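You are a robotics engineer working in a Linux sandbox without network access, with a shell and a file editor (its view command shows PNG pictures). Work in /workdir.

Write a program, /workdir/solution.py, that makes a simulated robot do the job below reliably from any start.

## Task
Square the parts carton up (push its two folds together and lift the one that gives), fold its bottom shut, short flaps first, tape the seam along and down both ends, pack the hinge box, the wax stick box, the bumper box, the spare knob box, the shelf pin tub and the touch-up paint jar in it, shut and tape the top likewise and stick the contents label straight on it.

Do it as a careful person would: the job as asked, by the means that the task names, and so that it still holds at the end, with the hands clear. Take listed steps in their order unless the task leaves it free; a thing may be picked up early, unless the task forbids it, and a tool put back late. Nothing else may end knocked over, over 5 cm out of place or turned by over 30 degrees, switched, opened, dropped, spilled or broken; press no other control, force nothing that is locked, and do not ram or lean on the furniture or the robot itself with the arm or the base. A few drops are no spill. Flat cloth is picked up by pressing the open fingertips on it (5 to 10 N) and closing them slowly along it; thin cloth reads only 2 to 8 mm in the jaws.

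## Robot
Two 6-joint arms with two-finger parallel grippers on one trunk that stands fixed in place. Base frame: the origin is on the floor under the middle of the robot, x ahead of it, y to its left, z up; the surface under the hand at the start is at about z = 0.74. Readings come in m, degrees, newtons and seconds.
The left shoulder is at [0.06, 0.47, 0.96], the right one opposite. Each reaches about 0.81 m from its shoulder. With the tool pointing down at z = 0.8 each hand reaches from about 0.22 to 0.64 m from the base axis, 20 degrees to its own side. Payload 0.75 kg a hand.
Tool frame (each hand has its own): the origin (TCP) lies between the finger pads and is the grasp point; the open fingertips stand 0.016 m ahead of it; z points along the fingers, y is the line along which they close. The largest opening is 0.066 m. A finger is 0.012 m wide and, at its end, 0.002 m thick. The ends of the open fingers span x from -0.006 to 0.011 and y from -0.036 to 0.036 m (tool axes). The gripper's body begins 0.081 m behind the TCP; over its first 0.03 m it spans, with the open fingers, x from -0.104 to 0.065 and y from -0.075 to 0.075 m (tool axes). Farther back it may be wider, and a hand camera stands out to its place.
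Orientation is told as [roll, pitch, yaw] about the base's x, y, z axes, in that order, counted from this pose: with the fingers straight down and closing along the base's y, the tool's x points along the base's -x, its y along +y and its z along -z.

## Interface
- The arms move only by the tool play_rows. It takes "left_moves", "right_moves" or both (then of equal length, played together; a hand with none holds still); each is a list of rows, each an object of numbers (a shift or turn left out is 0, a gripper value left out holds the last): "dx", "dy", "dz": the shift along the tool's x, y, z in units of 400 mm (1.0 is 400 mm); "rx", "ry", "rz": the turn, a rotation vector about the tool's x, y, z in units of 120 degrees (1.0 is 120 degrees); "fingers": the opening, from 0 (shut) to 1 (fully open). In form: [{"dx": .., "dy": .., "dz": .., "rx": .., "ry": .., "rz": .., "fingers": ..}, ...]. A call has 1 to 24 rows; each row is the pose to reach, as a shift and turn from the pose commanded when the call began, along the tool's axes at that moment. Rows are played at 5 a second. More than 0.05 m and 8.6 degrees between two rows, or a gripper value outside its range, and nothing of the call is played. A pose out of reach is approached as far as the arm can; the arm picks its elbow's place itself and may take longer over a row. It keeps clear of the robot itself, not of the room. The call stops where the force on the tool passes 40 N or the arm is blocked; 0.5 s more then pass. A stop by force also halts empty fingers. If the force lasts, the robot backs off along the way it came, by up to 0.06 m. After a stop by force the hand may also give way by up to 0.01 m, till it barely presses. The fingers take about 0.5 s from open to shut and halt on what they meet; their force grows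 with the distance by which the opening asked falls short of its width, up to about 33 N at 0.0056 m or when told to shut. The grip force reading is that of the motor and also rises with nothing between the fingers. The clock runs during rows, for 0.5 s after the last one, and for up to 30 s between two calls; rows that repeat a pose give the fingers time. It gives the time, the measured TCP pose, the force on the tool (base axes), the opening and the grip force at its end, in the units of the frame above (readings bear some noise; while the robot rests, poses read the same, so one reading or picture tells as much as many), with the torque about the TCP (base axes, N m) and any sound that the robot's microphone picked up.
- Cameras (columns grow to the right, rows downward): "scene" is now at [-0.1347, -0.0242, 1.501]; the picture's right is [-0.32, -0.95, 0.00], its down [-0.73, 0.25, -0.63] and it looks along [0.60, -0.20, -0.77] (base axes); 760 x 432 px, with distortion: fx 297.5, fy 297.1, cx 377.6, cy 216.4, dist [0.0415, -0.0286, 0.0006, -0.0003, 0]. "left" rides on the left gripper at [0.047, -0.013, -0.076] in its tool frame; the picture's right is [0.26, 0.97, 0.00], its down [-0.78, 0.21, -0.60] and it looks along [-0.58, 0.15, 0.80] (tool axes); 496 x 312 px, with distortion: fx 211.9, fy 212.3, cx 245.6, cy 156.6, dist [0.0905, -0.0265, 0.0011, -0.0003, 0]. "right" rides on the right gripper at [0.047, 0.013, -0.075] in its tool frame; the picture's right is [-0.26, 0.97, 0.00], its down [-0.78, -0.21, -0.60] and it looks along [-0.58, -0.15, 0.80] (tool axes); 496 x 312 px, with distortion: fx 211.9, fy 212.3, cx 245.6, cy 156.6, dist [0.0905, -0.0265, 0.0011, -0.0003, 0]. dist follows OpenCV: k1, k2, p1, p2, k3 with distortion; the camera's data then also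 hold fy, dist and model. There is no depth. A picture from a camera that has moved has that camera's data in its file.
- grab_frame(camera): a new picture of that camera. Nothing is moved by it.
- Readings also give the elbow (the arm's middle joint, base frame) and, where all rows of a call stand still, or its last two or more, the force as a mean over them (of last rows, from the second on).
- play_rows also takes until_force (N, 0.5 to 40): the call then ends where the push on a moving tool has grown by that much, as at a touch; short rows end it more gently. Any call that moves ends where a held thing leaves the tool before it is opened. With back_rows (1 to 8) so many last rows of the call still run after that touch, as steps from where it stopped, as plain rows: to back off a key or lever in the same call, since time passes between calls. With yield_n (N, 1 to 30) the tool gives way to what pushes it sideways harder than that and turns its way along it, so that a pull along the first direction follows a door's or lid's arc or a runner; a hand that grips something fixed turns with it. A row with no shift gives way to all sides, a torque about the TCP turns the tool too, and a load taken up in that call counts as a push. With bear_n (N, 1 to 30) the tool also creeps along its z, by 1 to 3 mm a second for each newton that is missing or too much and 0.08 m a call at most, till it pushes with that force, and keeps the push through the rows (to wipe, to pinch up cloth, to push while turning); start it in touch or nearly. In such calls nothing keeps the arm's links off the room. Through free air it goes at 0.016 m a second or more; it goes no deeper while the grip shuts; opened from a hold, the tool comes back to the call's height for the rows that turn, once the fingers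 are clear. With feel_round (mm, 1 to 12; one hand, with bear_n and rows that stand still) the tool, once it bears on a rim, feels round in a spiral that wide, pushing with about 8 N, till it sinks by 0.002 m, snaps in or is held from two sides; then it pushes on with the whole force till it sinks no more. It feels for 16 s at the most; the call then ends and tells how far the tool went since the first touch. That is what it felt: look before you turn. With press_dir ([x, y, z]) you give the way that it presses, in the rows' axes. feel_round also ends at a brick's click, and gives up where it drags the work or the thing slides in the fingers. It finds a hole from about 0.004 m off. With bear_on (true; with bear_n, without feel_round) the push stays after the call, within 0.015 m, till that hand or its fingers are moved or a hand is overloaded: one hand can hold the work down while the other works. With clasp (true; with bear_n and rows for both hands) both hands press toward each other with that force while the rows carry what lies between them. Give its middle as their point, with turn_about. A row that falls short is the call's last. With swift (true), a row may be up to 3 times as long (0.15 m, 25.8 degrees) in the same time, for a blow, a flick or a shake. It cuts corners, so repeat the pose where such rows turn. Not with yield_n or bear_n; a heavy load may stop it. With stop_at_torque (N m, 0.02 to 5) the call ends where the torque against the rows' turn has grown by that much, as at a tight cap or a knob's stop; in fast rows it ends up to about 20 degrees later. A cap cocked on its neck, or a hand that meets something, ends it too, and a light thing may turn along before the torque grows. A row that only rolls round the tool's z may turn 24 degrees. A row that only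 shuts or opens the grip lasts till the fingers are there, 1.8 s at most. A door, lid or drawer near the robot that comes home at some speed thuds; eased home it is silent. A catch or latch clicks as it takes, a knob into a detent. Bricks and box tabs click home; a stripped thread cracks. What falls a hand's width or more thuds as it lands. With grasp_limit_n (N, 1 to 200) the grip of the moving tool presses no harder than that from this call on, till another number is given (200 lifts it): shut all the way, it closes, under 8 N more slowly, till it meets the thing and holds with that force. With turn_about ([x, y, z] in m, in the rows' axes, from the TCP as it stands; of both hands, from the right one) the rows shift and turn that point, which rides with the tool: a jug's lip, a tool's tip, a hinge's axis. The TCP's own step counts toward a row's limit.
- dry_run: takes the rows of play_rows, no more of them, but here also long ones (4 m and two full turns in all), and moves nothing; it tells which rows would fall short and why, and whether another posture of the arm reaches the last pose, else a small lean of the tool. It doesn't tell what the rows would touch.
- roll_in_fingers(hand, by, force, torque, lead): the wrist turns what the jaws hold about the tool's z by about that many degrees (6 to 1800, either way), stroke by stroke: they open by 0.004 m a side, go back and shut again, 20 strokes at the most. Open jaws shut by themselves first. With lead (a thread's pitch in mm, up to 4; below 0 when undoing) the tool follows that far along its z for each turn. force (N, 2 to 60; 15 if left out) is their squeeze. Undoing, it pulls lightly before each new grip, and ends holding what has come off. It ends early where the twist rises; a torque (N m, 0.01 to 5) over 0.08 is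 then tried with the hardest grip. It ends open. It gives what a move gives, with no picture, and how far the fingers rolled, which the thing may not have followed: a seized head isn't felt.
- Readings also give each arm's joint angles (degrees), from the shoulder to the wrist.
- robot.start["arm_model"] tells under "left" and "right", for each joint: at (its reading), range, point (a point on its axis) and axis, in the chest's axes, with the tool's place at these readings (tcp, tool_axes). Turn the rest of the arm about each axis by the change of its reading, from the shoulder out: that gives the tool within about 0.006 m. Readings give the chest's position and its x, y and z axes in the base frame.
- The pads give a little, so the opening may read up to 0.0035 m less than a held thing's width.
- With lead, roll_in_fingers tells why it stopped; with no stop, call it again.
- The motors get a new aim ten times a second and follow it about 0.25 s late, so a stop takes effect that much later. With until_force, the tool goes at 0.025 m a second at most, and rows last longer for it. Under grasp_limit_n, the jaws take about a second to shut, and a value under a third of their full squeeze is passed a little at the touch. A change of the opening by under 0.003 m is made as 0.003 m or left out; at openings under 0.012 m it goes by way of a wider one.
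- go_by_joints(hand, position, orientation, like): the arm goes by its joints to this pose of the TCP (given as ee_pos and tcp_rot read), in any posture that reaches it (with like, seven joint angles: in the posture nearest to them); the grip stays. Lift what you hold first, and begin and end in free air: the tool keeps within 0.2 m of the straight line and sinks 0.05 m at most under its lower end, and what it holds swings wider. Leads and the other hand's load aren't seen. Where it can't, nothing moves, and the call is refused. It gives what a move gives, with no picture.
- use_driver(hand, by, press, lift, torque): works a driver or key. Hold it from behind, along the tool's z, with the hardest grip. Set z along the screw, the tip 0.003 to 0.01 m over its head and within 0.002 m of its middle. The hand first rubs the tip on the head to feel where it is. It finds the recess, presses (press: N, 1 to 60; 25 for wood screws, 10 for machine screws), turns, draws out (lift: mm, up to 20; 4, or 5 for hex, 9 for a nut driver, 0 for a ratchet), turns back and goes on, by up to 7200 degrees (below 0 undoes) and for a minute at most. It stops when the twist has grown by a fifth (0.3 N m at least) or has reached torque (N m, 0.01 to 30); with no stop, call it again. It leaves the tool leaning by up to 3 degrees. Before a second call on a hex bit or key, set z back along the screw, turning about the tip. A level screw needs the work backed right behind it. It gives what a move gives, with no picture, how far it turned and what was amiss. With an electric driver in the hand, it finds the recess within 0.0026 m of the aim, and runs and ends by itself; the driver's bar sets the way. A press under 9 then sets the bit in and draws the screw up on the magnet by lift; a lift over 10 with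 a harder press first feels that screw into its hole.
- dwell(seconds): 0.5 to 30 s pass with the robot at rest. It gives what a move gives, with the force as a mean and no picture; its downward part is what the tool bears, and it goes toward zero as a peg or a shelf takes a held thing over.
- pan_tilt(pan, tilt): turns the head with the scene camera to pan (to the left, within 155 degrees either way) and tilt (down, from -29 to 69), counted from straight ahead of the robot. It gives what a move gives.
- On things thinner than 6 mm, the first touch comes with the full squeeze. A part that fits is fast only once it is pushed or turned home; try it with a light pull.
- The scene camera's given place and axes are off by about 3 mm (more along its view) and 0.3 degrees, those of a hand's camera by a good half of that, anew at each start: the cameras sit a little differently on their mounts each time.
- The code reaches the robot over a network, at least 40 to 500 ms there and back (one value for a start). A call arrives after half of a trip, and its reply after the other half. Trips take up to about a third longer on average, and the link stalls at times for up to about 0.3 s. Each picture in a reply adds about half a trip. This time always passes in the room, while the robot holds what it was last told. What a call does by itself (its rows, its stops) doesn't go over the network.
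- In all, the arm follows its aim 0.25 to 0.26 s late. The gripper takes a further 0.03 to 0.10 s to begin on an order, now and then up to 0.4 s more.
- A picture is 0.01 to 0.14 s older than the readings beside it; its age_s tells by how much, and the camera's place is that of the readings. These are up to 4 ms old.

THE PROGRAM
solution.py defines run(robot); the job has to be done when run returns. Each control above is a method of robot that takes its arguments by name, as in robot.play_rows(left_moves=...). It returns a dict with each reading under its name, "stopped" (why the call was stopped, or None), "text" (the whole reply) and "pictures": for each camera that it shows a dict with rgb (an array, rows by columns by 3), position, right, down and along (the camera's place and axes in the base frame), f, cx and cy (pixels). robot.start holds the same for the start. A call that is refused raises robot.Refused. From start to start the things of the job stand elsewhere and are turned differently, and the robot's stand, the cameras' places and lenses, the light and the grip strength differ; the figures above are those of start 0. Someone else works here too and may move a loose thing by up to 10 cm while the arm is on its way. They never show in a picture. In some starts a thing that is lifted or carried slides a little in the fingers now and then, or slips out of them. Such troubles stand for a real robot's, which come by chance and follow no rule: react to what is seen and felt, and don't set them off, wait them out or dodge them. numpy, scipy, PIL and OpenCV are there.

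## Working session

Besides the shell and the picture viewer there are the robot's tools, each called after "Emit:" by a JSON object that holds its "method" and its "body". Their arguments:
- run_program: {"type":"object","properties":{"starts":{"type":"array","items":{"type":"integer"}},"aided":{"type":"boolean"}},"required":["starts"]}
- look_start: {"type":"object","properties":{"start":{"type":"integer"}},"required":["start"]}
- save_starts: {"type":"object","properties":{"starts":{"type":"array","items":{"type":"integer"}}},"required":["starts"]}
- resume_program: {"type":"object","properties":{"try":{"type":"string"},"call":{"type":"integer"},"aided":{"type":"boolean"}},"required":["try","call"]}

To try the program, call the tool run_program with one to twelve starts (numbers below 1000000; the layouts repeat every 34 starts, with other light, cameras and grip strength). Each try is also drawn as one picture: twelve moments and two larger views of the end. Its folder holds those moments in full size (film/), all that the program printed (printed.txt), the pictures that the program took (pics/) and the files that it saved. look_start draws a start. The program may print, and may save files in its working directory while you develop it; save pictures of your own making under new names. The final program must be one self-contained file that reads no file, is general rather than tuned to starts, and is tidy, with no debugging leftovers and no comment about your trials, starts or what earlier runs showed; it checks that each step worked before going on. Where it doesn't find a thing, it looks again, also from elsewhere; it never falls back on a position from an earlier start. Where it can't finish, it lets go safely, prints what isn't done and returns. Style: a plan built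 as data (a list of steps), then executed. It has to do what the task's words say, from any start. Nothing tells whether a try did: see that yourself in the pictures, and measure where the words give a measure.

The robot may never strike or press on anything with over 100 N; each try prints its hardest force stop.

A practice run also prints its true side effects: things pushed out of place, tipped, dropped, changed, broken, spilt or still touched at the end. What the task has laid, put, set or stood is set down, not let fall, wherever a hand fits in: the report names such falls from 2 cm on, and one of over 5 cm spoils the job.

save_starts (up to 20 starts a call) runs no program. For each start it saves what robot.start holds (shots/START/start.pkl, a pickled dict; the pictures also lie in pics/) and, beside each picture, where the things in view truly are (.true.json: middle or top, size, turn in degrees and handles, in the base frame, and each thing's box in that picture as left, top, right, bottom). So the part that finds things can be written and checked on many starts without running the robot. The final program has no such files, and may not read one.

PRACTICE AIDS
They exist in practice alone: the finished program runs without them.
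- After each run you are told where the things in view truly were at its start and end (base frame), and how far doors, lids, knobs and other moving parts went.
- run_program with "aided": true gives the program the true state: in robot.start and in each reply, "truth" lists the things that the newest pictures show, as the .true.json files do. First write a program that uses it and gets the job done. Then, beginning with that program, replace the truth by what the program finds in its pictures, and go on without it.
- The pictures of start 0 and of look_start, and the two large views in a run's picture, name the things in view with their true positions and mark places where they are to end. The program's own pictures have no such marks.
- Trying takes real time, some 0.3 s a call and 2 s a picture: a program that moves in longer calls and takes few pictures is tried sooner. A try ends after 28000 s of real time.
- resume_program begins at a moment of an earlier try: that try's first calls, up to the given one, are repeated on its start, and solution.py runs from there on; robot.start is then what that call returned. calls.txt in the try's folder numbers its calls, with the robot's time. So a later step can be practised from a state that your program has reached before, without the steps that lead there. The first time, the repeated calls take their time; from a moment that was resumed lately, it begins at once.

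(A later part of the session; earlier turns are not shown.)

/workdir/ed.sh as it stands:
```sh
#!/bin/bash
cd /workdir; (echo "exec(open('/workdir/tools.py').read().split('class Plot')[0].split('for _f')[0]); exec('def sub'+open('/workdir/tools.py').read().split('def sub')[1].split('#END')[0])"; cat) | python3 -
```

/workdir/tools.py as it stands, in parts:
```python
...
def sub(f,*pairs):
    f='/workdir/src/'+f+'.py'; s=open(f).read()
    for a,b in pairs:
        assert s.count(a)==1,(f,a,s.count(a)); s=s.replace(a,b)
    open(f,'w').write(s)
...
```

```bash
cd /workdir && ./ed.sh <<'E'
sub('vision',('''         "dark": [(0, 4.5, -0.9, -0.3), (0, -4.5, 0, 3.0)],
''','''         "dark": [(0, 4.5, -0.9, -0.3), (0, -4.5, 0, 3.0)], "bright": [(0, 4.5, 0, 0), (0, 0, 1.5, 0)],
'''))
sub('finding',('rot(Z, x[3] - 4)','rot(Z, x[3] - 3)'),('edges, spread = [("white", [(k, (k + 1) % 8)','edges, spread = [("bright", [(k, (k + 1) % 8)'))
sub('skills',('return pivot if abs(pivot) > 4 else 0.0','return pivot if abs(pivot) > 3 else 0.0'))
E
sed -n 60,130p runs/091_start70/log.txt; sed -n 165,180p runs/091_start70/calls.txt | cut -c1-260
```

```text
#170 see touch-up paint jar [-1.  1.] 0 [0.89 0.89]
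KEEP 5 set the items aside time 379.4 n 170
== 6 set the items aside t=379 real 328
  grip left 0.0125 -60 [  0. -40.   0.] [0.445 0.355 0.74 ] 0
   >> 171 ['stopped in row 15 (left hand): the force on the tool passed its limit at 43 N (the readings are from after the stop); the commanded pose is now the me']
   >> 172 ['stopped in row 5 (left hand): the force on the tool passed its limit at 51 N (the readings are from after the stop); the commanded pose is now the mea']
   >> 173 ['stopped in row 4 (left hand): the force on the tool passed its limit at 40 N (the readings are from after the stop); the commanded pose is now the mea']
   >> 174 ['stopped in row 4 (left hand): the force on the tool passed its limit at 51 N (the readings are from after the stop); the commanded pose is now the mea']
Trouble: the left arm finds no free way
#176 see hinge box [2. 2.] 1 [0.94 0.94]
#176 see wax stick box [1. 2.] 1 [0.78 0.87]
#176 see bumper box [3. 3.] -1 [0.7  0.71]
#176 see spare knob box [3. 0.] -12 [0.71 0.83]
#176 see shelf pin tub [1. 2.] 0 [0.97 0.97]
#176 see touch-up paint jar [-1.  1.] 0 [0.9 0.9]
  grip left 0.0125 -60 [  0. -40.   0.] [0.445 0.355 0.74 ] 0
#181 see touch-up paint jar [-0.  2.] 0 [0.67 0.92]
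#186 pick l p[ 0.434 -0.097  0.767] e[-0. -0. -0.] dq[-0.   0.1 -0.2  0.1  0.1  0.4] F[-7. 10.  2.] o0.0611
  there touch-up paint jar 0.97
  width 0.0383
   >> REFUSED 192 go_by_joints it found no way there; nothing moved [ 32.  18.   0. 121.  52.  -8. -40.] [-46.  29.  90. -23.  11.  21.]
   !! call 193 gap 147 margin -5
#203 see spare knob box [ 3. -0.] -12 [0.77 0.84]
KEEP 6 set the items aside time 451.4 n 203
== 7 set the items aside t=451 real 393
  grip right 0.0138 10 [  0. -15.   0.] [0.36 0.02 0.74] 0
#215 see spare knob box [-0.  1.] -1 [0.48 0.94]
#217 pick r p[ 0.536 -0.133  0.766] e[-2.  0.  1.] dq[ 0.  -0.3  0.5  0.3 -0.2 -0. ] F[-5. -5.  0.] o0.062
  there spare knob box 0.95
  width 0.0413
  grip left 0.014 0 [0. 0. 0.] [0.415 0.455 0.74 ] 0
#232 see spare knob box [-0.  2.] 0 [0.76 0.97]
#234 pick l p[0.361 0.021 0.767] e[0. 0. 2.] dq[ 0.1 -0.2 -0.  -0.   0.2  0.3] F[-7. 10.  0.] o0.062
  there spare knob box 0.94
  width 0.0413
KEEP 7 set the items aside time 545.4 n 245
== 8 square the carton up t=545 real 465
  best 0.0127 41
  goal [ 0.378 -0.335  0.74 ] -90
#248 see flat carton at [ 0.422 -0.426] -67.8 [0.54 0.97]
#249 see flat carton at [ 0.422 -0.426] -67.8 [0.54 0.97]
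#251 see flat carton at [ 0.422 -0.426] -67.9 err [-0.  0.] [0.51 0.99]
#255 see flat carton at [ 0.382 -0.334] -81.5 err [-1.  0.] [0.56 0.96]
#256 see flat carton at [ 0.382 -0.334] -81.5 err [-1.  0.] [0.56 0.96]
#258 see flat carton at [ 0.382 -0.334] -81.5 err [-1.  0.] [0.56 0.96]
#261 see flat carton at [ 0.38  -0.335] -87.8 err [-1.  0.] [0.5  0.99]
#262 see flat carton at [ 0.38  -0.335] -87.8 err [-1.  0.] [0.51 0.98]
#268 see flat carton at [ 0.38  -0.334] -87.8 err [-1.  1.] [0.53 0.99]
   >> 274 ['stopped in row 5 (left hand): the force on the tool passed its limit at 40 N (the readings are from after the stop); the commanded pose is now the mea']
#274  l p[ 0.382 -0.117  0.752] e[0. 0. 0.] dq[0. 0. 0. 0. 0. 0.] F[  7. -13.  -0.] o0.0
#275  l p[ 0.389 -0.112  0.752] e[ 7.  5. -0.] dq[ 0.8 -0.1  0.2 -0.1 -0.   0.1] F[ 7. -6.  1.] o0.0
#275  r p[ 0.366 -0.537  0.768] e[ 1. -7.  1.] dq[-0.9 -0.3 -0.1 -0.1 -0.4  0.3] F[ 2. -9. -0.] o0.066
#275  lw=2 
#277  r p[ 0.366 -0.372  0.93 ] e[ 2. -6.  2.] dq[-0.4 -0.6  0.2 -1.3 -0.3  0.4] F[-3. -5. 13.] o0.066
#277  lw=82 
#278  lw=82 
#279  r p[ 0.363 -0.242  0.884] e[ 4. -4.  5.] dq[-0.5 -0.7 -0.3 -0.9  0.5  0.7] F[-2. -4. 14.] o0.066
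#279  lw=135 
#281  lw=87 
#282 see carton at [ 0.373 -0.262] -87.9 sh 3 fl [ 1. -7.] err [-9.  2. -1.] -0.3 sh -1.0 true 0 0 0 [0.9]
KEEP 8 square the carton up time 655.0 n 282
== 9 stand the carton bottom up t=655 real 570
#285 see carton at [ 0.372 -0.262] -87.9 sh 3 fl [ 2. -7.] err [-9.  2. -1.] -0.3 sh -0.9 true 0 0 0 [0.9]
  best 0.0154 0
  goal [ 0.378 -0.125  0.877] -64
#286 see carton at [ 0.371 -0.262] -87.8 sh 3 fl [ 2. -8.] err [-10.   2.  -1.] -0.3 sh -0.9 true 0 0 0 [0.91]
#294 see carton at [ 0.372 -0.263] -87.5 sh 3 fl [ 1. -8.] err [-10.   1.  -1.] 0.1 sh -0.6 true 0 0 0 0 [0.9]
#299  l p[ 0.364 -0.123  0.824] e[-2. -2.  0.] dq[-0.2  0.2 -0.4  0.   0.1 -0.3] F[-0. 10. -2.] o0.0
#299  r p[ 0.378 -0.402  0.827] e[-2.  1. -0.] dq[ 0.1  0.   0.3 -0.1 -0.1  0.3] F[-2. -9.  0.] o0.0561
#299  C[0.382, -0.263, 0.742] y-88 t0 lw=90 
   box c[ 0.382 -0.263  0.935] u[ 0.03 -1.    0.02] a[1.   0.03 0.  ] th89 n9 res2.9
165 371.8 s play_rows
166 373.3 s play_rows
167 375.4 s play_rows
168 377.2 s play_rows
169 379.4 s play_rows
170 380.0 s grab_frame
171 387.0 s play_rows
172 389.3 s play_rows
173 391.1 s play_rows
174 393.2 s play_rows
175 397.5 s play_rows
176 398.0 s grab_frame
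177 408.6 s play_rows
178 410.3 s play_rows
179 411.9 s play_rows
180 413.5 s play_rows
```

```bash
cd /workdir && cat src/core.py
```

```text
from collections import namedtuple
from functools import lru_cache
from itertools import chain as one_by_one, product

import cv2
import numpy as np
from scipy import ndimage
from scipy.optimize import least_squares, minimize
from scipy.sparse.csgraph import dijkstra
from scipy.spatial.distance import cdist
from scipy.spatial.transform import Rotation

# ---------------------------------------------------------------- geometry

X, Y, Z = np.eye(3)
TABLE = 0.74
DOWN = np.diag([-1.0, 1.0, -1.0])
HANDS = ("left", "right")
OTHER = {"left": "right", "right": "left"}
FULL_OPENING = 0.066


class Trouble(Exception):
    """A step could not be done."""


class OutOfReach(Trouble):
    """The arm cannot take that pose."""


class Slipped(Trouble):
    """What the hand held has left it."""


class Missing(Trouble):
    """A thing is not where it was."""


def vec(*a):
    return np.array(a, float)


def unit(v):
    return np.asarray(v, float) / np.linalg.norm(v)


def rot(axis, degrees):
    return Rotation.from_rotvec(unit(axis) * np.radians(degrees)).as_matrix()


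def turn_of(R):
    """Rotation vector of R, in degrees."""
    return Rotation.from_matrix(R).as_rotvec(degrees=True)


def turned(vector):
    return Rotation.from_rotvec(vector, degrees=True).as_matrix()


def heading(degrees):
    return vec(np.cos(np.radians(degrees)), np.sin(np.radians(degrees)), 0)


def azimuth(v):
    return float(np.degrees(np.arctan2(v[1], v[0])))


def wrap(degrees, period=360.0):
    return (degrees + period / 2) % period - period / 2


def frame(z, y):
    """Tool axes with the fingers along z, closing along y."""
    z = unit(z)
    y = unit(y - np.dot(y, z) * z)
    return np.column_stack([np.cross(y, z), y, z])


def aim(az, down, roll=0.0):
    """Tool axes pointing toward azimuth az and down; at roll 0 the hand camera is underneath."""
    return rot(Z, az) @ rot(Y, 90 + down) @ rot(Z, roll)


def between(a, b, k):
    return a[0] + (b[0] - a[0]) * k, a[1] @ turned(turn_of(a[1].T @ b[1]) * k)


def steps_needed(a, b, step, turn):
    far = max(np.linalg.norm(b[0] - a[0]) / step, np.linalg.norm(turn_of(a[1].T @ b[1])) / turn)
    return max(1, int(np.ceil(far - 1e-6)))


# ---------------------------------------------------------------- arm kinematics

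NOMINAL = {"left": (vec(0.06, 0.47, 0.96), np.eye(3)), "right": (vec(0.06, -0.47, 0.96), np.eye(3))}
MOUNT = dict(NOMINAL)  # where the shoulders truly are; set by the calibration
ELBOW = vec(0.0595, 0.0, 0.3)
UPPER_ARM, ELBOW_LEAN = np.linalg.norm(ELBOW), np.arctan2(ELBOW[0], ELBOW[2])
FOREARM, WRIST_TO_TCP = 0.3, 0.1997
JOINT_RANGE = np.radians([[-175, 175], [-104, 70], [2, 178], [-175, 175], [-105, 126], [-175, 175]])
JOINT_SIGN = {"left": vec(-1, 1, 1, -1, 1, -1), "right": np.ones(6)}
JOINT_FRICTION = np.radians([0.17, 1.0, 0.5, 0.15, 0.23, 0.2])
JOINT_STIFFNESS = vec(170, 230, 200, 60, 110, 25)


def about_z(a):
    c, s = np.cos(a), np.sin(a)
    return np.array([[c, -s, 0], [s, c, 0], [0, 0, 1]])


def about_y(a):
    c, s = np.cos(a), np.sin(a)
    return np.array([[c, 0, s], [0, 1, 0], [-s, 0, c]])


def chain(hand, q, mounts=MOUNT):
    """Point and axis of each joint, and the tool pose."""
    shoulder, base = mounts[hand]
    R0 = base @ about_z(q[0])
    R1 = R0 @ about_y(q[1])
    R2 = R1 @ about_y(q[2])
    R3 = R2 @ about_z(q[3])
    R = R3 @ about_y(q[4]) @ about_z(q[5])
    elbow = shoulder + R1 @ ELBOW
    wrist = elbow + FOREARM * R2[:, 2]
    points = np.array([shoulder, shoulder, elbow, wrist, wrist, wrist])
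    axes = np.array([base[:, 2], R0[:, 1], R0[:, 1], R2[:, 2], R3[:, 1], R[:, 2]])
    return points, axes, (wrist + WRIST_TO_TCP * R[:, 2], R)


def fk(hand, q, mounts=MOUNT):
    return chain(hand, q, mounts)[2]


def ik(hand, p, R, near=None):
    """Joint angles for a tool pose, in the wrist posture nearest to `near`."""
    shoulder, base = MOUNT[hand]
    w = (p - WRIST_TO_TCP * R[:, 2] - shoulder) @ base
    cosine = (w @ w - UPPER_ARM ** 2 - FOREARM ** 2) / (2 * UPPER_ARM * FOREARM)
    if abs(cosine) > 1:
        raise OutOfReach(f"the {hand} arm does not reach {np.round(p, 3)}")
    bend = np.arccos(cosine)
    q0 = np.arctan2(w[1], w[0])
    q1 = (np.arctan2(np.hypot(w[0], w[1]), w[2]) - ELBOW_LEAN
          - np.arctan2(FOREARM * np.sin(bend), UPPER_ARM + FOREARM * cosine))
    q2 = bend + ELBOW_LEAN
    W = (base @ about_z(q0) @ about_y(q1 + q2)).T @ R
    q3, q4, q5 = np.arctan2(W[1, 2], W[0, 2]), np.arccos(np.clip(W[2, 2], -1, 1)), np.arctan2(W[2, 1], -W[2, 0])
    q = vec(q0, q1, q2, q3, q4, q5)
    if near is None:
        return q
    return min((q, other_wrist(q)), key=lambda s: np.abs(s - near).sum())


def other_wrist(q):
    """The second wrist posture that gives the same tool pose."""
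    return vec(*q[:3], q[3] - np.copysign(np.pi, q[3]), -q[4], q[5] - np.copysign(np.pi, q[5]))


def densify(poses, step=0.03, turn=6.5):
    out = [poses[0]]
    for a, b in zip(poses, poses[1:]):
        n = steps_needed(a, b, step, turn)
        out += [between(a, b, (i + 1) / n) for i in range(n)]
    return out


def joints_along(hand, poses, q):
    path = []
    for p, R in poses:
        before, q = q, ik(hand, p, R, near=q)
        if np.abs(q - before).max() > 0.9 or np.any(q < JOINT_RANGE[:, 0]) or np.any(q > JOINT_RANGE[:, 1]):
            raise OutOfReach(f"the {hand} arm's joints cannot follow to {np.round(p, 3)}")
        path.append(q)
    return path


def postures_for(hand, poses):
    """The joint paths that follow all the poses, as (margin, path), best first."""
    poses, found = densify([pose[:2] for pose in poses]), []
    first = ik(hand, *poses[0])
    for q in (first, other_wrist(first)):
        try:
            path = joints_along(hand, poses, q)
            found.append((min(map(joint_margin, path)), path))
        except OutOfReach:
            pass
    if not found:
        raise OutOfReach(f"the {hand} arm cannot follow the way from {np.round(poses[0][0], 3)}")
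    return sorted(found, key=lambda f: -f[0])


def joint_margin(q):
    """Degrees left to the nearest joint limit, full stretch or straight wrist."""
    left = min((q - JOINT_RANGE[:, 0]).min(), (JOINT_RANGE[:, 1] - q).min(), q[2] - ELBOW_LEAN - 0.12, abs(q[4]) - 0.1)
    return float(np.degrees(left))


def joint_torques(hand, q, force, at):
    points, axes, _ = chain(hand, q)
    return np.cross(axes, at - points) @ force


def sag(hand, q, load):
    """How far the soft joints give under the arm's own weight and a load (newtons, place in the tool frame)."""
    points, axes, (p, R) = chain(hand, q)
    own = (joint_torques(hand, q, -5.5 * Z, points[2]) * [0, 1, 0, 0, 0, 0]
           + joint_torques(hand, q, -6.9 * Z, (points[2] + points[3]) / 2) * [0, 1, 1, 0, 0, 0]
           + joint_torques(hand, q, -8.8 * Z, points[3] + 0.08 * R[:, 2]))
    give = np.radians(own * [0, 0.2, 0.17, 0, 0, 0] + [0, -0.72, -0.58, 0, 0, 0])
    return give + joint_torques(hand, q, -load[0] * Z, p + R @ load[1]) / JOINT_STIFFNESS


# ---------------------------------------------------------------- motion

NO_LOAD = (0.0, np.zeros(3))


def halted(reply):
    return bool(reply["stopped"]) or "now the measured one" in reply["text"]


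class Arm:
    """One arm's state. Poses are true ones: the readings corrected by the calibrated joint offsets."""

    def __init__(self, hand, reply):
        self.hand = hand
        self.offset = np.zeros(6)
        self.load = NO_LOAD
        self.point = np.zeros(3)
        self.read(reply)
        self.resync()

    def read(self, reply):
        hand = self.hand
        angles = np.radians(np.delete(reply[hand + "_joint angles"], 2))
        self.angles = angles * JOINT_SIGN[hand]
        self.reading = (np.array(reply[hand + "_ee_pos"], float),
                        Rotation.from_euler("xyz", reply[hand + "_tcp_rot"], degrees=True).as_matrix() @ DOWN)
        self.opening = reply[hand + "_opening"]
        self.force = np.array(reply[hand + "_contact_force"], float)

    def resync(self):
        """Take the measured pose as the commanded one, as the robot does after a stop."""
        self.sent = self.reading
        self.goal = self.q
        self.trim = np.zeros(6)
        self.push = np.zeros(3)

    @property
    def pose(self):
        (p0, R0), (p1, R1) = fk(self.hand, self.angles, NOMINAL), fk(self.hand, self.angles + self.offset)
        return self.reading[0] + p1 - p0, R1 @ R0.T @ self.reading[1]

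    @property
    def q(self):
        rough = self.angles + self.offset
        try:
            fine = ik(self.hand, *self.pose, near=rough)
        except OutOfReach:
            return rough
        return fine if np.abs(fine - rough).max() < 0.006 else rough

    @property
    def target(self):
        return fk(self.hand, self.goal)

    def command(self, q, lead, push):
        """The pose to send so that the soft joints come to q while the tool pushes; lead overcomes their friction."""
        c = q - self.offset - sag(self.hand, q, self.load) + self.trim + lead * JOINT_FRICTION
        p, R = fk(self.hand, q)
        c += joint_torques(self.hand, q, push, p + R @ self.point) / JOINT_STIFFNESS
        c[2] = max(c[2], ELBOW_LEAN + 0.08)
        return fk(self.hand, np.clip(c, JOINT_RANGE[:, 0] + 0.01, JOINT_RANGE[:, 1] - 0.01), NOMINAL)

    def commands(self, path, start, pushes):
        lead, out = np.zeros(6), []
        for before, q, push in zip([start] + path, path, pushes):
            lead = np.clip(lead + (q - before) / np.radians(0.12), -1, 1)
            out.append(self.command(q, lead, push))
        return out + [out[-1], self.command(path[-1], np.zeros(6), pushes[-1])]


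class Rig:
    """Moves both arms and takes pictures."""

    def __init__(self, robot):
        self.robot = robot
        self.arm = {hand: Arm(hand, robot.start) for hand in HANDS}
        self.reply, self.heard = robot.start, ""
        self.held = {hand: None for hand in HANDS}
        self.camera_fix = {name: np.zeros(6) for name in ("scene",) + HANDS}

    def call(self, name, **arguments):
        reply = getattr(self.robot, name)(**arguments)
        if "left_ee_pos" in reply:
            self.reply = reply
            self.heard += "".join(line for line in reply["text"].splitlines() if line.startswith("heard"))
            for arm in self.arm.values():
                arm.read(reply)
        return reply

    def pose(self, hand):
        return self.arm[hand].pose

    def target(self, hand):
        return self.arm[hand].target

    def send(self, poses, fingers, **options):
        """Play commanded poses (hand: list); False if the robot stopped or fell short."""
        rows = {hand: [] for hand in poses}
        for k in range(len(next(iter(poses.values())))):
            last = {hand: rows[hand][-1] if k else self.arm[hand].sent for hand in poses}
            n = max(steps_needed(last[hand], poses[hand][k], 0.048, 8.3) for hand in poses)
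            for hand in poses:
                rows[hand] += [between(last[hand], poses[hand][k], (i + 1) / n) for i in range(n)]
        for first in range(0, len(next(iter(rows.values()))), 24):
            moves = {}
            for hand in rows:
                p0, R0 = self.arm[hand].sent
                moves[hand + "_moves"] = [
                    dict(zip(("dx", "dy", "dz", "rx", "ry", "rz"),
                             np.r_[R0.T @ (p - p0) / 0.4, turn_of(R0.T @ R) / 120].tolist()),
                         **({} if fingers.get(hand) is None else {"fingers": float(fingers[hand])}))
                    for p, R in rows[hand][first:first + 24]]
            reply = self.call("play_rows", **moves, **options)
            for hand in rows:
                if halted(reply):
                    self.arm[hand].resync()
                else:
                    self.arm[hand].sent = rows[hand][first:first + 24][-1]
            if halted(reply):
                self.check_grips()
                return False
            short = [hand for hand in rows if hand + " hand out of reach" in reply["text"]]
            for hand in short:
                self.arm[hand].resync()
                self.by_joints(hand, self.arm[hand].goal)
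            if short:
                return False
        return True

    def follow(self, paths, fingers=None, start=None, pushes=None, **options):
        """Follow joint paths (hand: list of joint vectors) of equal length."""
        poses = {}
        for hand, path in paths.items():
            arm = self.arm[hand]
            push = pushes[hand] if pushes else [np.zeros(3)] * len(path)
            poses[hand] = arm.commands(path, (start or {}).get(hand, arm.goal), push)
            arm.goal, arm.push = path[-1], push[-1]
        return self.send(poses, fingers or {}, **options)

    def trace(self, ways, step=0.03, turn=6.5, fingers=None, **options):
        """Move straight through waypoints, both hands in step. A waypoint is a pose, with or without a force to exert."""
        dense, pushes = {hand: [] for hand in ways}, {hand: [] for hand in ways}
        last = {hand: (*self.target(hand), self.arm[hand].push) for hand in ways}
        for k in range(len(next(iter(ways.values())))):
            new = {hand: (*ways[hand][k], np.zeros(3))[:3] for hand in ways}
            n = max(max(steps_needed(last[hand], new[hand], step, turn), int(np.linalg.norm(new[hand][2] - last[hand][2]) / 3))
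                    for hand in ways)
            for hand in ways:
                dense[hand] += [between(last[hand], new[hand], (i + 1) / n) for i in range(n)]
                pushes[hand] += list(np.linspace(last[hand][2], new[hand][2], n + 1)[1:])
            last = new
        paths = {hand: joints_along(hand, dense[hand], self.arm[hand].goal) for hand in ways}
        return self.follow(paths, fingers, pushes=pushes, **options)

    def go(self, hand, p=None, R=None, fingers=None, **options):
        now = self.target(hand)
        pose = (now[0] if p is None else np.asarray(p, float), now[1] if R is None else R)
        return self.trace({hand: [pose]}, fingers={hand: fingers}, **options)

    def shift(self, hand, by, **options):
        return self.go(hand, self.target(hand)[0] + by, **options)

    def swing_path(self, hand, q, least=1):
        q0 = self.arm[hand].goal
        n = max(least, int(np.degrees(np.abs(q - q0).max()) / 9) + 1)
        while True:
            path = [q0 + (q - q0) * k / n for k in range(n + 1)]
            poses = [fk(hand, s) for s in path]
            if all(steps_needed(a, b, 0.036, 7.0) == 1 for a, b in zip(poses, poses[1:])):
                return path[1:]
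            n += 1 + n // 8

    def swing(self, poses, fingers=None, **options):
        """Move by the joints to poses (hand: pose)."""
        goals = {hand: ik(hand, *pose) for hand, pose in poses.items()}
        n = max(len(self.swing_path(hand, q)) for hand, q in goals.items())
        paths = {hand: self.swing_path(hand, q, n) for hand, q in goals.items()}
        n = max(map(len, paths.values()))
        return self.follow({hand: path + path[-1:] * (n - len(path)) for hand, path in paths.items()}, fingers, **options)

    def by_joints(self, hand, q):
        """Go straight by the joints, also through a straight wrist; None if the robot refuses."""
        arm = self.arm[hand]
        p, R = arm.command(q, np.zeros(6), np.zeros(3))
        like = np.insert(np.degrees(q - arm.offset) * JOINT_SIGN[hand], 2, 0.0)
        try:
            reply = self.call("go_by_joints", hand=hand, position=p.tolist(), like=like.tolist(),
                              orientation=Rotation.from_matrix(R @ DOWN.T).as_euler("xyz", degrees=True).tolist())
        except self.robot.Refused:
            return None
        arm.sent, arm.goal = (p, R), q
        if halted(reply):
            arm.resync()
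            self.check_grips()
        return not halted(reply)

    def check_grips(self):
        for hand in HANDS:
            if self.held[hand] is not None and f"({hand} hand): the held thing left" in self.reply["text"]:
                self.let_go(hand)
                raise Slipped(f"something slipped out of the {hand} hand")

    def let_go(self, hand):
        self.held[hand], self.arm[hand].load, self.arm[hand].point = None, NO_LOAD, np.zeros(3)

    def settle(self, hand, within=0.002, tries=3):
        """In free air: work off what is left between the target and the measured pose."""
        arm = self.arm[hand]
        for attempt in range(tries):
            (p, R), (p1, R1) = arm.pose, arm.target
            if np.linalg.norm(p1 - p) < within and np.linalg.norm(turn_of(R1 @ R.T)) < 0.7:
                break
            q = arm.q
            arm.trim = np.clip(arm.trim + (0.8 if attempt else 0.6) * (arm.goal - q), -0.05, 0.05)
            if not self.follow({hand: [arm.goal]}, start={hand: q}):
                break

    def grip(self, hand, opening, rows=4):
        """Set the fingers (0 shut, 1 open) and return their opening in metres. A stop halts them, so they are then told again."""
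        for _ in range(3):
            if self.send({hand: [self.arm[hand].sent] * rows}, {hand: min(opening, 1.0)}):
                break
            self.shift(hand, 0.003 * Z)
        return self.arm[hand].opening

    def picture(self, camera):
        view = View(self.call("grab_frame", camera=camera)["pictures"][camera])
        if camera in HANDS:
            view.carry(self.arm[camera].reading, self.pose(camera))
        view.p, view.R = view.adjusted(self.camera_fix[camera])
        return view
```

```bash
cd /workdir && cat src/world.py; cat src/dev.py
```

```text
# ---------------------------------------------------------------- what the arms must keep clear of

def block(centre, size, R=np.eye(3)):
    return np.asarray(centre, float), R, np.asarray(size, float) / 2


def stacked(blocks):
    return tuple(np.array(part) for part in zip(*blocks))


def distances(points, stack):
    """Distance from each point to the nearest of the stacked blocks."""
    centre, R, half = stack
    beyond = np.abs((points[None] - centre[:, None]) @ R) - half[:, None]
    return (np.sqrt((np.maximum(beyond, 0) ** 2).sum(2)) + np.minimum(beyond.max(2), 0)).min(0)


def gap_to(balls, stack):
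    return float((distances(balls[0], stack) - balls[1]).min())


FINGER_BALLS = 16


@lru_cache(256)
def gripper_balls(hand, opening):
    """The gripper as balls (x, y, z, radius) in the tool frame, the fingers' first."""
    finger = [(0.002, 0.0, 0.011, 0.004), (0.002, 0.0, 0.0, 0.006), (0.001, 0.002, -0.015, 0.008), (0.0, 0.004, -0.032, 0.011),
              (-0.006, 0.008, -0.05, 0.013), (0.006, 0.008, -0.05, 0.013), (-0.012, 0.01, -0.068, 0.014), (0.012, 0.01, -0.068, 0.014)]
    balls = [(x, side * (opening / 2 + y), z, r) for x, y, z, r in finger for side in (1, -1)]
    balls += [(x, y, z, 0.008) for x in (-0.025, 0.0, 0.025) for y in np.linspace(-0.067, 0.067, 8) for z in (-0.089, -0.105)]
    balls += [(0.047, -0.013 if hand == "left" else 0.013, -0.088, 0.018), (-0.08, 0.0, -0.105, 0.027), (-0.05, 0.0, -0.13, 0.018),
              (0.0, 0.0, -0.135, 0.036), (0.0, 0.0, -0.17, 0.036)]
    return np.array(balls)


def arm_balls(hand, q, opening, held=None, mounts=MOUNT):
    """Centres and radii of balls that fill the arm and what it holds (balls in the tool frame)."""
    points, _, (p, R) = chain(hand, q, mounts)
    tool = gripper_balls(hand, round(opening, 3))
    if held is not None:
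        tool = np.vstack([tool, held])
    fore = points[3] + np.linspace(0, 1, 8)[:, None] * (points[2] - points[3])
    upper = points[2] + np.linspace(0.2, 0.8, 4)[:, None] * (points[1] - points[2])
    return (np.vstack([p + tool[:, :3] @ R.T, fore, upper]),
            np.r_[tool[:, 3], 0.036, 0.036, 0.036, 0.034, 0.034, 0.04, 0.05, 0.055, [0.045] * 4])


def gap_between(a, b):
    return float((cdist(a[0], b[0]) - a[1][:, None] - b[1]).min())


CAMERA_PLACE = {"left": vec(0.047, -0.013, -0.076), "right": vec(0.047, 0.013, -0.076)}
CAMERA_AXIS = {"left": vec(-0.4, 0.1, 0.91), "right": vec(-0.4, -0.1, 0.91)}
ROBOT_BLOCKS = [block((-0.12, 0, 0.72), (0.6, 1.2, 0.2)), block((-0.17, 0, 1.25), (0.14, 0.14, 0.9)),
                block((0.04, 0.47, 0.85), (0.2, 0.18, 0.1)), block((0.04, -0.47, 0.85), (0.2, 0.18, 0.1))]


ROBOT_STACK = stacked(ROBOT_BLOCKS)


def shortest_way(nodes, free):
    """The cheapest chain of joint vectors from nodes[0] to nodes[1] such that free(a, b) holds for each leg, or None."""
    nodes = np.array(nodes)
    weighted = nodes * [1.6, 1.8, 1.3, 0.6, 0.7, 0.4]
    cost = cdist(weighted, weighted) + 0.12 + 0.8 * (np.outer(nodes[:, 4], nodes[:, 4]) < 0)
    checked = set()
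    for _ in range(600):
        length, before = dijkstra(cost, indices=1, return_predecessors=True)
        if np.isinf(length[0]):
            break
        way = [0]
        while way[-1] != 1:
            way.append(before[way[-1]])
        for a, b in zip(way, way[1:]):
            if (a, b) not in checked and not free(nodes[a], nodes[b]):
                cost[a, b] = cost[b, a] = np.inf
                break
            checked.add((a, b))
        else:
            return list(nodes[way])
    return None


def way_points(hand, start, goal, rng, count):
    """Postures worth passing: above and behind both ends, and others raised between them."""
    found = []
    for q in (start, goal):
        p, R = fk(hand, q)
        for shift in (0.05 * Z, 0.11 * Z, 0.2 * Z, -0.05 * R[:, 2], 0.06 * Z - 0.06 * R[:, 2], 0.13 * Z - 0.1 * R[:, 2]):
            try:
                found.append(ik(hand, p + shift, R, near=q))
            except OutOfReach:
                pass
        found += [q + [0, -0.2, 0, 0, 0, 0], q + [0, -0.45, 0.2, 0, 0, 0]]
    found += [start + (goal - start) * k + [0, -up, up / 3, 0, 0, 0] for k in (0.3, 0.5, 0.7) for up in (0.2, 0.45)]
    found += [start + (goal - start) * rng.random() + rng.normal(0, 1, 6) * [0.3, 0.25, 0.3, 0.4, 0.4, 0.5] + [0, -0.25, 0, 0, 0, 0]
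              for _ in range(count)]
    return [q for q in found if joint_margin(q) > 6]


def best_of(options, ratings, enough):
    """The option with the best least rating; ratings(option) yields them. The search is content with less as it goes on."""
    best = -0.5, None
    for count, option in enumerate(options):
        least = np.inf
        for rating in ratings(option):
            least = min(least, rating)
            if least <= best[0]:
                break
        else:
            best = least, option
        if best[0] >= enough * 0.997 ** count:
            break
    if count > 6 or not isinstance(option, int): print('  best', round(best[0], 4), count)  # DEV
    return best


def places_round(x, y, yaw, reach, turns):
    """Places and yaws near these, the nearest first."""
    options = [(dx, dy, turn) for dx in np.arange(reach[0], reach[1], 0.012) for dy in np.arange(reach[2], reach[3], 0.015) for turn in turns]
    return [(vec(x + dx, y + dy, TABLE), yaw + turn) for dx, dy, turn in sorted(options, key=lambda o: np.linalg.norm(o * vec(1, 1, 0.003)))]


class Planner(Rig):
    """A rig that knows what stands around it."""

    def __init__(self, robot):
        super().__init__(robot)
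        self.things = {"robot": ROBOT_BLOCKS, "bench": [block((0.8, 0, TABLE - 0.05), (1.2, 3.0, 0.1))]}
        self.rng = np.random.default_rng(0)

    def balls(self, hand, q=None, opening=None, as_read=False):
        arm = self.arm[hand]
        q, opening = arm.goal if q is None else q, arm.opening if opening is None else opening
        return arm_balls(hand, q - as_read * arm.offset, opening, self.held[hand], NOMINAL if as_read else MOUNT)

    def look(self, camera):
        view = self.picture(camera)
        balls = [arm_balls(hand, arm.q, arm.opening) for hand, arm in self.arm.items()]
        return Sight(view, [np.concatenate(parts) for parts in zip(*balls)])

    def blocks(self, skip=()):
        return [b for name, group in self.things.items() if name not in skip for b in group]

    def gauge(self, hand, opening=None, skip=(), other=True, more=()):
        """A function of the joint angles: the least distance from the arm to the things and to the other arm.

        The robot guards its own body by the joints' readings, so that is checked for the readings as well."""
        stack = stacked(self.blocks(skip) + list(more))
        mate_true, mate_read = self.balls(OTHER[hand]), self.balls(OTHER[hand], as_read=True)

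        def room(q):
            true, read = self.balls(hand, q, opening), self.balls(hand, q, opening, True)
            least = min(gap_to(true, stack), gap_to(read, ROBOT_STACK))
            least = min(least, (true[0][FINGER_BALLS:, 2] - true[1][FINGER_BALLS:]).min() - TABLE)
            return min(least, gap_between(true, mate_true) - 0.005, gap_between(read, mate_read)) if other else least

        return room

    def rate(self, hand, way, fingers, skip=(), more=()):
        """How much room there is along a way, a degree to a joint's limit counting as 1.5 mm."""
        try:
            margin, path = postures_for(hand, way)[0]
        except OutOfReach:
            return -1.0
        room = self.gauge(hand, fingers * FULL_OPENING, skip, False, more)
        return min(0.0015 * margin, *map(room, path[::-2] + path[:1]))

    @staticmethod
    def reach(hand, way):
        """Like rate, for the joints alone."""
        try:
            return 0.0015 * postures_for(hand, way)[0][0]
        except OutOfReach:
            return -1.0

    def rate_both(self, ways, fingers, skip=()):
        """Like rate, for both hands moving in step."""
        least = min(self.rate(hand, ways[hand], fingers[hand], skip) for hand in HANDS)
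        for poses in zip(*(ways[hand] for hand in HANDS)) if least > 0 else ():
            for as_read in (False, True):
                least = min(least, 0.004 + gap_between(*(self.balls(hand, ik(hand, *pose[:2]), fingers[hand] * FULL_OPENING, as_read)
                                                         for hand, pose in zip(HANDS, poses))))
        return least

    def clearance(self, points, skip=()):
        return float(distances(points, stacked(self.blocks(("bench", "carton") + skip))).min())

    def transfer(self, hand, q, fingers=None):
        """Bring the arm to joint angles q through free air."""
        arm = self.arm[hand]
        if fingers is not None and fingers * FULL_OPENING < arm.opening - 0.003:
            self.grip(hand, fingers, 2)
        room = self.gauge(hand, arm.opening if fingers is None else fingers * FULL_OPENING)
        for count in (0, 30, 80, 80):
            ends = [(self.balls(hand, s)[0], min(room(s), 0.03) - 0.003) for s in (arm.goal, q)]

            def fits(s):
                centres = self.balls(hand, s)[0]
                return room(s) >= min([0.03] + [least + 0.15 * np.abs(centres - end).max() for end, least in ends])

            def free(a, b):
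                n = int(np.abs(self.balls(hand, a)[0] - self.balls(hand, b)[0]).max() / 0.015 + np.abs(a - b).max() / 0.2) + 2
                return all(fits(a + (b - a) * k / n) for k in sorted(range(1, n), key=lambda k: -(k & -k)))

            way = shortest_way([arm.goal, q] + list(filter(fits, way_points(hand, arm.goal, q, self.rng, count))), free)
            if way and all(self.leg(hand, b, fingers) for b in way[1:]):
                return
        raise Trouble(f"the {hand} arm finds no free way")

    def leg(self, hand, q, fingers):
        """Go straight by the joints; where the wrist is nearly straight, rows cannot tell the joints' way."""
        path = self.swing_path(hand, q)
        bent = [abs(s[4]) > 0.2 for s in [self.arm[hand].goal] + path]
        first = 0
        while first < len(path):
            last = first + 1
            if bent[first] and bent[last]:
                while last < len(path) and bent[last + 1]:
                    last += 1
                went = self.follow({hand: path[first:last]}, {hand: fingers})
            else:
                while last < len(path) and not bent[last] and (last < first + 6 or abs(path[last - 1][4]) < 0.12):
                    last += 1
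                went = self.by_joints(hand, path[last - 1])
                if went is None:
                    went = self.follow({hand: path[first:last]}, {hand: fingers})
            if not went or np.abs(self.arm[hand].q - self.arm[hand].goal).max() > 0.3:
                self.arm[hand].goal = self.arm[hand].q
                return False
            first = last
        if fingers is not None and abs(fingers * FULL_OPENING - self.arm[hand].opening) > 0.004:
            self.grip(hand, fingers, 2)
        return True

    def make_ready(self, hand, poses, fingers=None):
        """Go to the first of the poses, in the wrist posture that can follow them all."""
        now = self.arm[hand].goal
        _, path = max(postures_for(hand, poses), key=lambda f: min(f[0], 10) - np.abs(f[1][0] - now).sum())
        self.transfer(hand, path[0], fingers)

    def view_from(self, hand, eye, point):
        """Take a picture of a point with a hand's camera from about the place `eye`."""
        now, room, options = self.arm[hand].goal, self.gauge(hand, FULL_OPENING), []
        along = unit(point - eye)
        for spin in range(0, 360, 20):
            R = rot(along, spin) @ frame(along, np.cross(Z + 0.01 * X, along)) @ frame(CAMERA_AXIS[hand], Y).T
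            try:
                first = ik(hand, eye - R @ CAMERA_PLACE[hand], R)
            except OutOfReach:
                continue
            options += [(np.abs(q - now).sum(), q) for q in (first, other_wrist(first))
                        if joint_margin(q) > 8 and room(q) > 0.025]
        if not options:
            raise OutOfReach(f"the {hand} camera cannot look from {np.round(eye, 2)}")
        self.transfer(hand, min(options, key=lambda option: option[0])[1], 1)
        self.call("dwell", seconds=0.5)
        return self.look(hand)
import builtins, pickle, os, json, glob, time, warnings
warnings.simplefilter('ignore')
np.set_printoptions(precision=4, suppress=True, linewidth=170)
_log = open('log.txt', 'w')
def print(*a, **k): builtins.print(*a, **k, file=_log, flush=True)
TRUTH = {}
_call = Rig.call
def _dev_call(self, name, **kw):
    self.n = getattr(self, 'n', 0) + 1
    try: r = _call(self, name, **kw)
    except self.robot.Refused as e:
        print('   >> REFUSED', self.n, name, str(e)[:200], np.round(kw.get('like', [])), np.degrees(self.arm[kw.get('hand', 'left')].angles).round()); raise
    self.fresh = {t['name'].replace('parts carton ', ''): t for t in r.get('truth', []) or []}
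    TRUTH.update(self.fresh)
    if 'left_ee_pos' in r:
        odd = [l for l in r["text"].split("\n") if not l.startswith(("time_s", "left_", "right_", "chest", "head", "left joints", "right joints", "truth", "stops so far"))]
        if odd: print("   >>", self.n, [o[:150] for o in odd])
    return r
Rig.call = _dev_call
def carton(g, tag=''):
    T = g.fresh; s = f'#{g.n} {tag} '
    if 'parts carton' in T: t = T['parts carton']; s += f"C{t['centre']} y{t['yaw']:.0f} t{t['tilt']} "
    for n, t in sorted(T.items(), key=lambda a: a[0].split()[1:]):
        if 'now' in t and (abs(t['now']) > 2.5 or 'wall' in n) and not (n == 'back wall' and 'left wall' in T): s += ''.join(w[0] for w in n.split()[:2]) + f"={t['now']:.0f} "
    print(s)
def show(g, h, tag=''):
    a = g.arm[h]
    print(f"#{g.n} {tag} {h[0]} p{a.pose[0].round(3)} e{((a.pose[0] - a.target[0]) * 1000).round(0)} dq{np.degrees(a.q - a.goal).round(1)} F{a.force.round(0)} o{a.opening}")
def start_id(robot):
    return int(os.getcwd().split('start')[-1].split('_')[0]) if 'start' in os.getcwd() else int(os.environ.get('START', 0))
def flat_frame():
    """A = middle of left fold on the table, u = along walls to the right fold, a = toward the top flaps"""
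    f = TRUTH['front bottom flap']; u = -unit(f['axis']); a = unit(np.cross(Z, u))
    m = np.array(f['pivot']) + 0.051 * a; m[2] = TABLE
    return m - 0.12 * u, u, a
def watch(g, n=8, dt=0.5):
    for k in range(n): g.call('dwell', seconds=dt); carton(g, f"t={g.reply['time_s']:.1f}")
def keepview(g, cam, name):
    v = g.look(cam); pickle.dump(v.__dict__, open(f'view_{name}.pkl', 'wb')); return v
def box_truth(g, say=True):
    """centre, u (left->right wall), a (bottom->top), m (front->back wall) from whatever is in view"""
    T = g.fresh; th = np.radians(next((T[n]['now'] if n != 'back wall' else 180 - T[n]['now'] for n in ('left wall', 'right wall', 'back wall') if n in T), 90))
    e = 0.1725 * vec(np.cos(th), 0, np.sin(th)); P, Q = [], []
    mid = {'front': -e / 2, 'back': e / 2, 'left': vec(-0.1225, 0, 0), 'right': vec(0.1225, 0, 0)}
    for n, t in T.items():
        w = n.split()
        if n == 'parts carton': P.append(mid['front']); Q.append(t['centre'])
        elif w[-1] == 'wall': P.append(mid[w[0]]); Q.append(t['centre'])
        elif w[-1] == 'flap': P.append(mid[w[0]] + vec(0, (0.051 if w[0] in ('front', 'back') else 0.047) * (1 if w[1] == 'top' else -1), 0)); Q.append(t['pivot'])
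    if len(P) < 3 and say: return
    P, Q = np.array(P), np.array(Q); r, res = Rotation.align_vectors(Q - Q.mean(0), P - P.mean(0)); R = r.as_matrix()
    c = Q.mean(0) - R @ P.mean(0)
    if say: print(f'   box c{c.round(3)} u{R[:,0].round(2)} a{R[:,1].round(2)} th{np.degrees(th):.0f} n{len(P)} res{res*1000:.1f}')
    return c, R[:, 0], R[:, 1], R[:, 2], np.degrees(th)
_follow = Rig.follow
def _dev_follow(self, paths, *a, **k):
    n = len(next(iter(paths.values()))); gap = 1
    for i in range(n):
        B = [self.balls(h, paths[h][i] if h in paths else None) for h in HANDS]; gap = min(gap, gap_between(*B))
        B = [self.balls(h, paths[h][i] if h in paths else None, as_read=True) for h in HANDS]
        gap = min(gap, gap_between(*B) + .008, *[gap_to(b, stacked(ROBOT_BLOCKS[:1])) + .004 for b in B])
    m = min(joint_margin(q) for p in paths.values() for q in p)
    if gap < 0.012 or m < 4:
        s = f'   !! call {self.n + 1} gap {gap * 1000:.0f} margin {m:.0f}'; print(s)
        if self.reply['time_s'] < 0: builtins.print(s)
    return _follow(self, paths, *a, **k)
Rig.follow = _dev_follow
def true_grip(g, grip):
    """tool pose in the gun frame, from truth"""
    t = g.fresh.get('red tape gun')
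    if not t: return grip
    p, T = g.pose(R); G = T @ grip[1].T; d = G.T @ (np.array(t['centre']) - t['handles'][0])
    G = G @ rot(Y, -np.degrees(np.arctan2(d[2], d[0])))
    o = (np.array(t['handles'][0]) + t['centre'] - G @ vec(.0934, .017, 0)) / 2
    new = G.T @ (p - o), G.T @ T; new[0][1] = 0
    print('   true  ', new[0].round(4), turn_of(new[1] @ GUN_GRIP[1].T).round(1)); return new
def gun_true(g, K, grip):
    """roller (along, across, up) in the carton frame and lean, from truth"""
    t = g.fresh.get('red tape gun')
    if not t: return 'no truth'
    p, T = g.pose(R); G = T @ grip[1].T; d = unit(np.array(t['centre']) - t['handles'][0]); d0 = G @ unit(vec(.0934, .017, 0))
    G = Rotation.align_vectors([d], [d0])[0].as_matrix() @ G
    r = np.array(t['centre']) + G @ (ROLLER - [.0934, .017, 0]) - K.at(0, 0)
    return f"r({r @ K.along * 1000:.0f},{r @ K.across * 1000:.0f},{r[2] * 1000:.0f}) lean {np.degrees(np.arctan2(G[:, 0] @ K.along, -G[2, 0])):.0f} e{((p - g.target(R)[0]) @ np.column_stack([K.along, K.across, Z]) * 1000).round(0)} F{(g.arm[R].force @ np.column_stack([K.along, K.across, Z])).round(0)} o{g.arm[R].opening}"
def top_picture(g, K, name='top.png'):
    v = g.look('scene'); xs = np.arange(-.16, .16, .0005); cs = np.arange(-.1, .1, .0005)
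    P = K.at(0, 0) + xs[None, :, None] * K.along + cs[::-1, None, None] * K.across + .002 * Z
    im = v.sample(v.rgb, v.project(P)).copy(); cv2.imwrite(name, im[..., ::-1])
```

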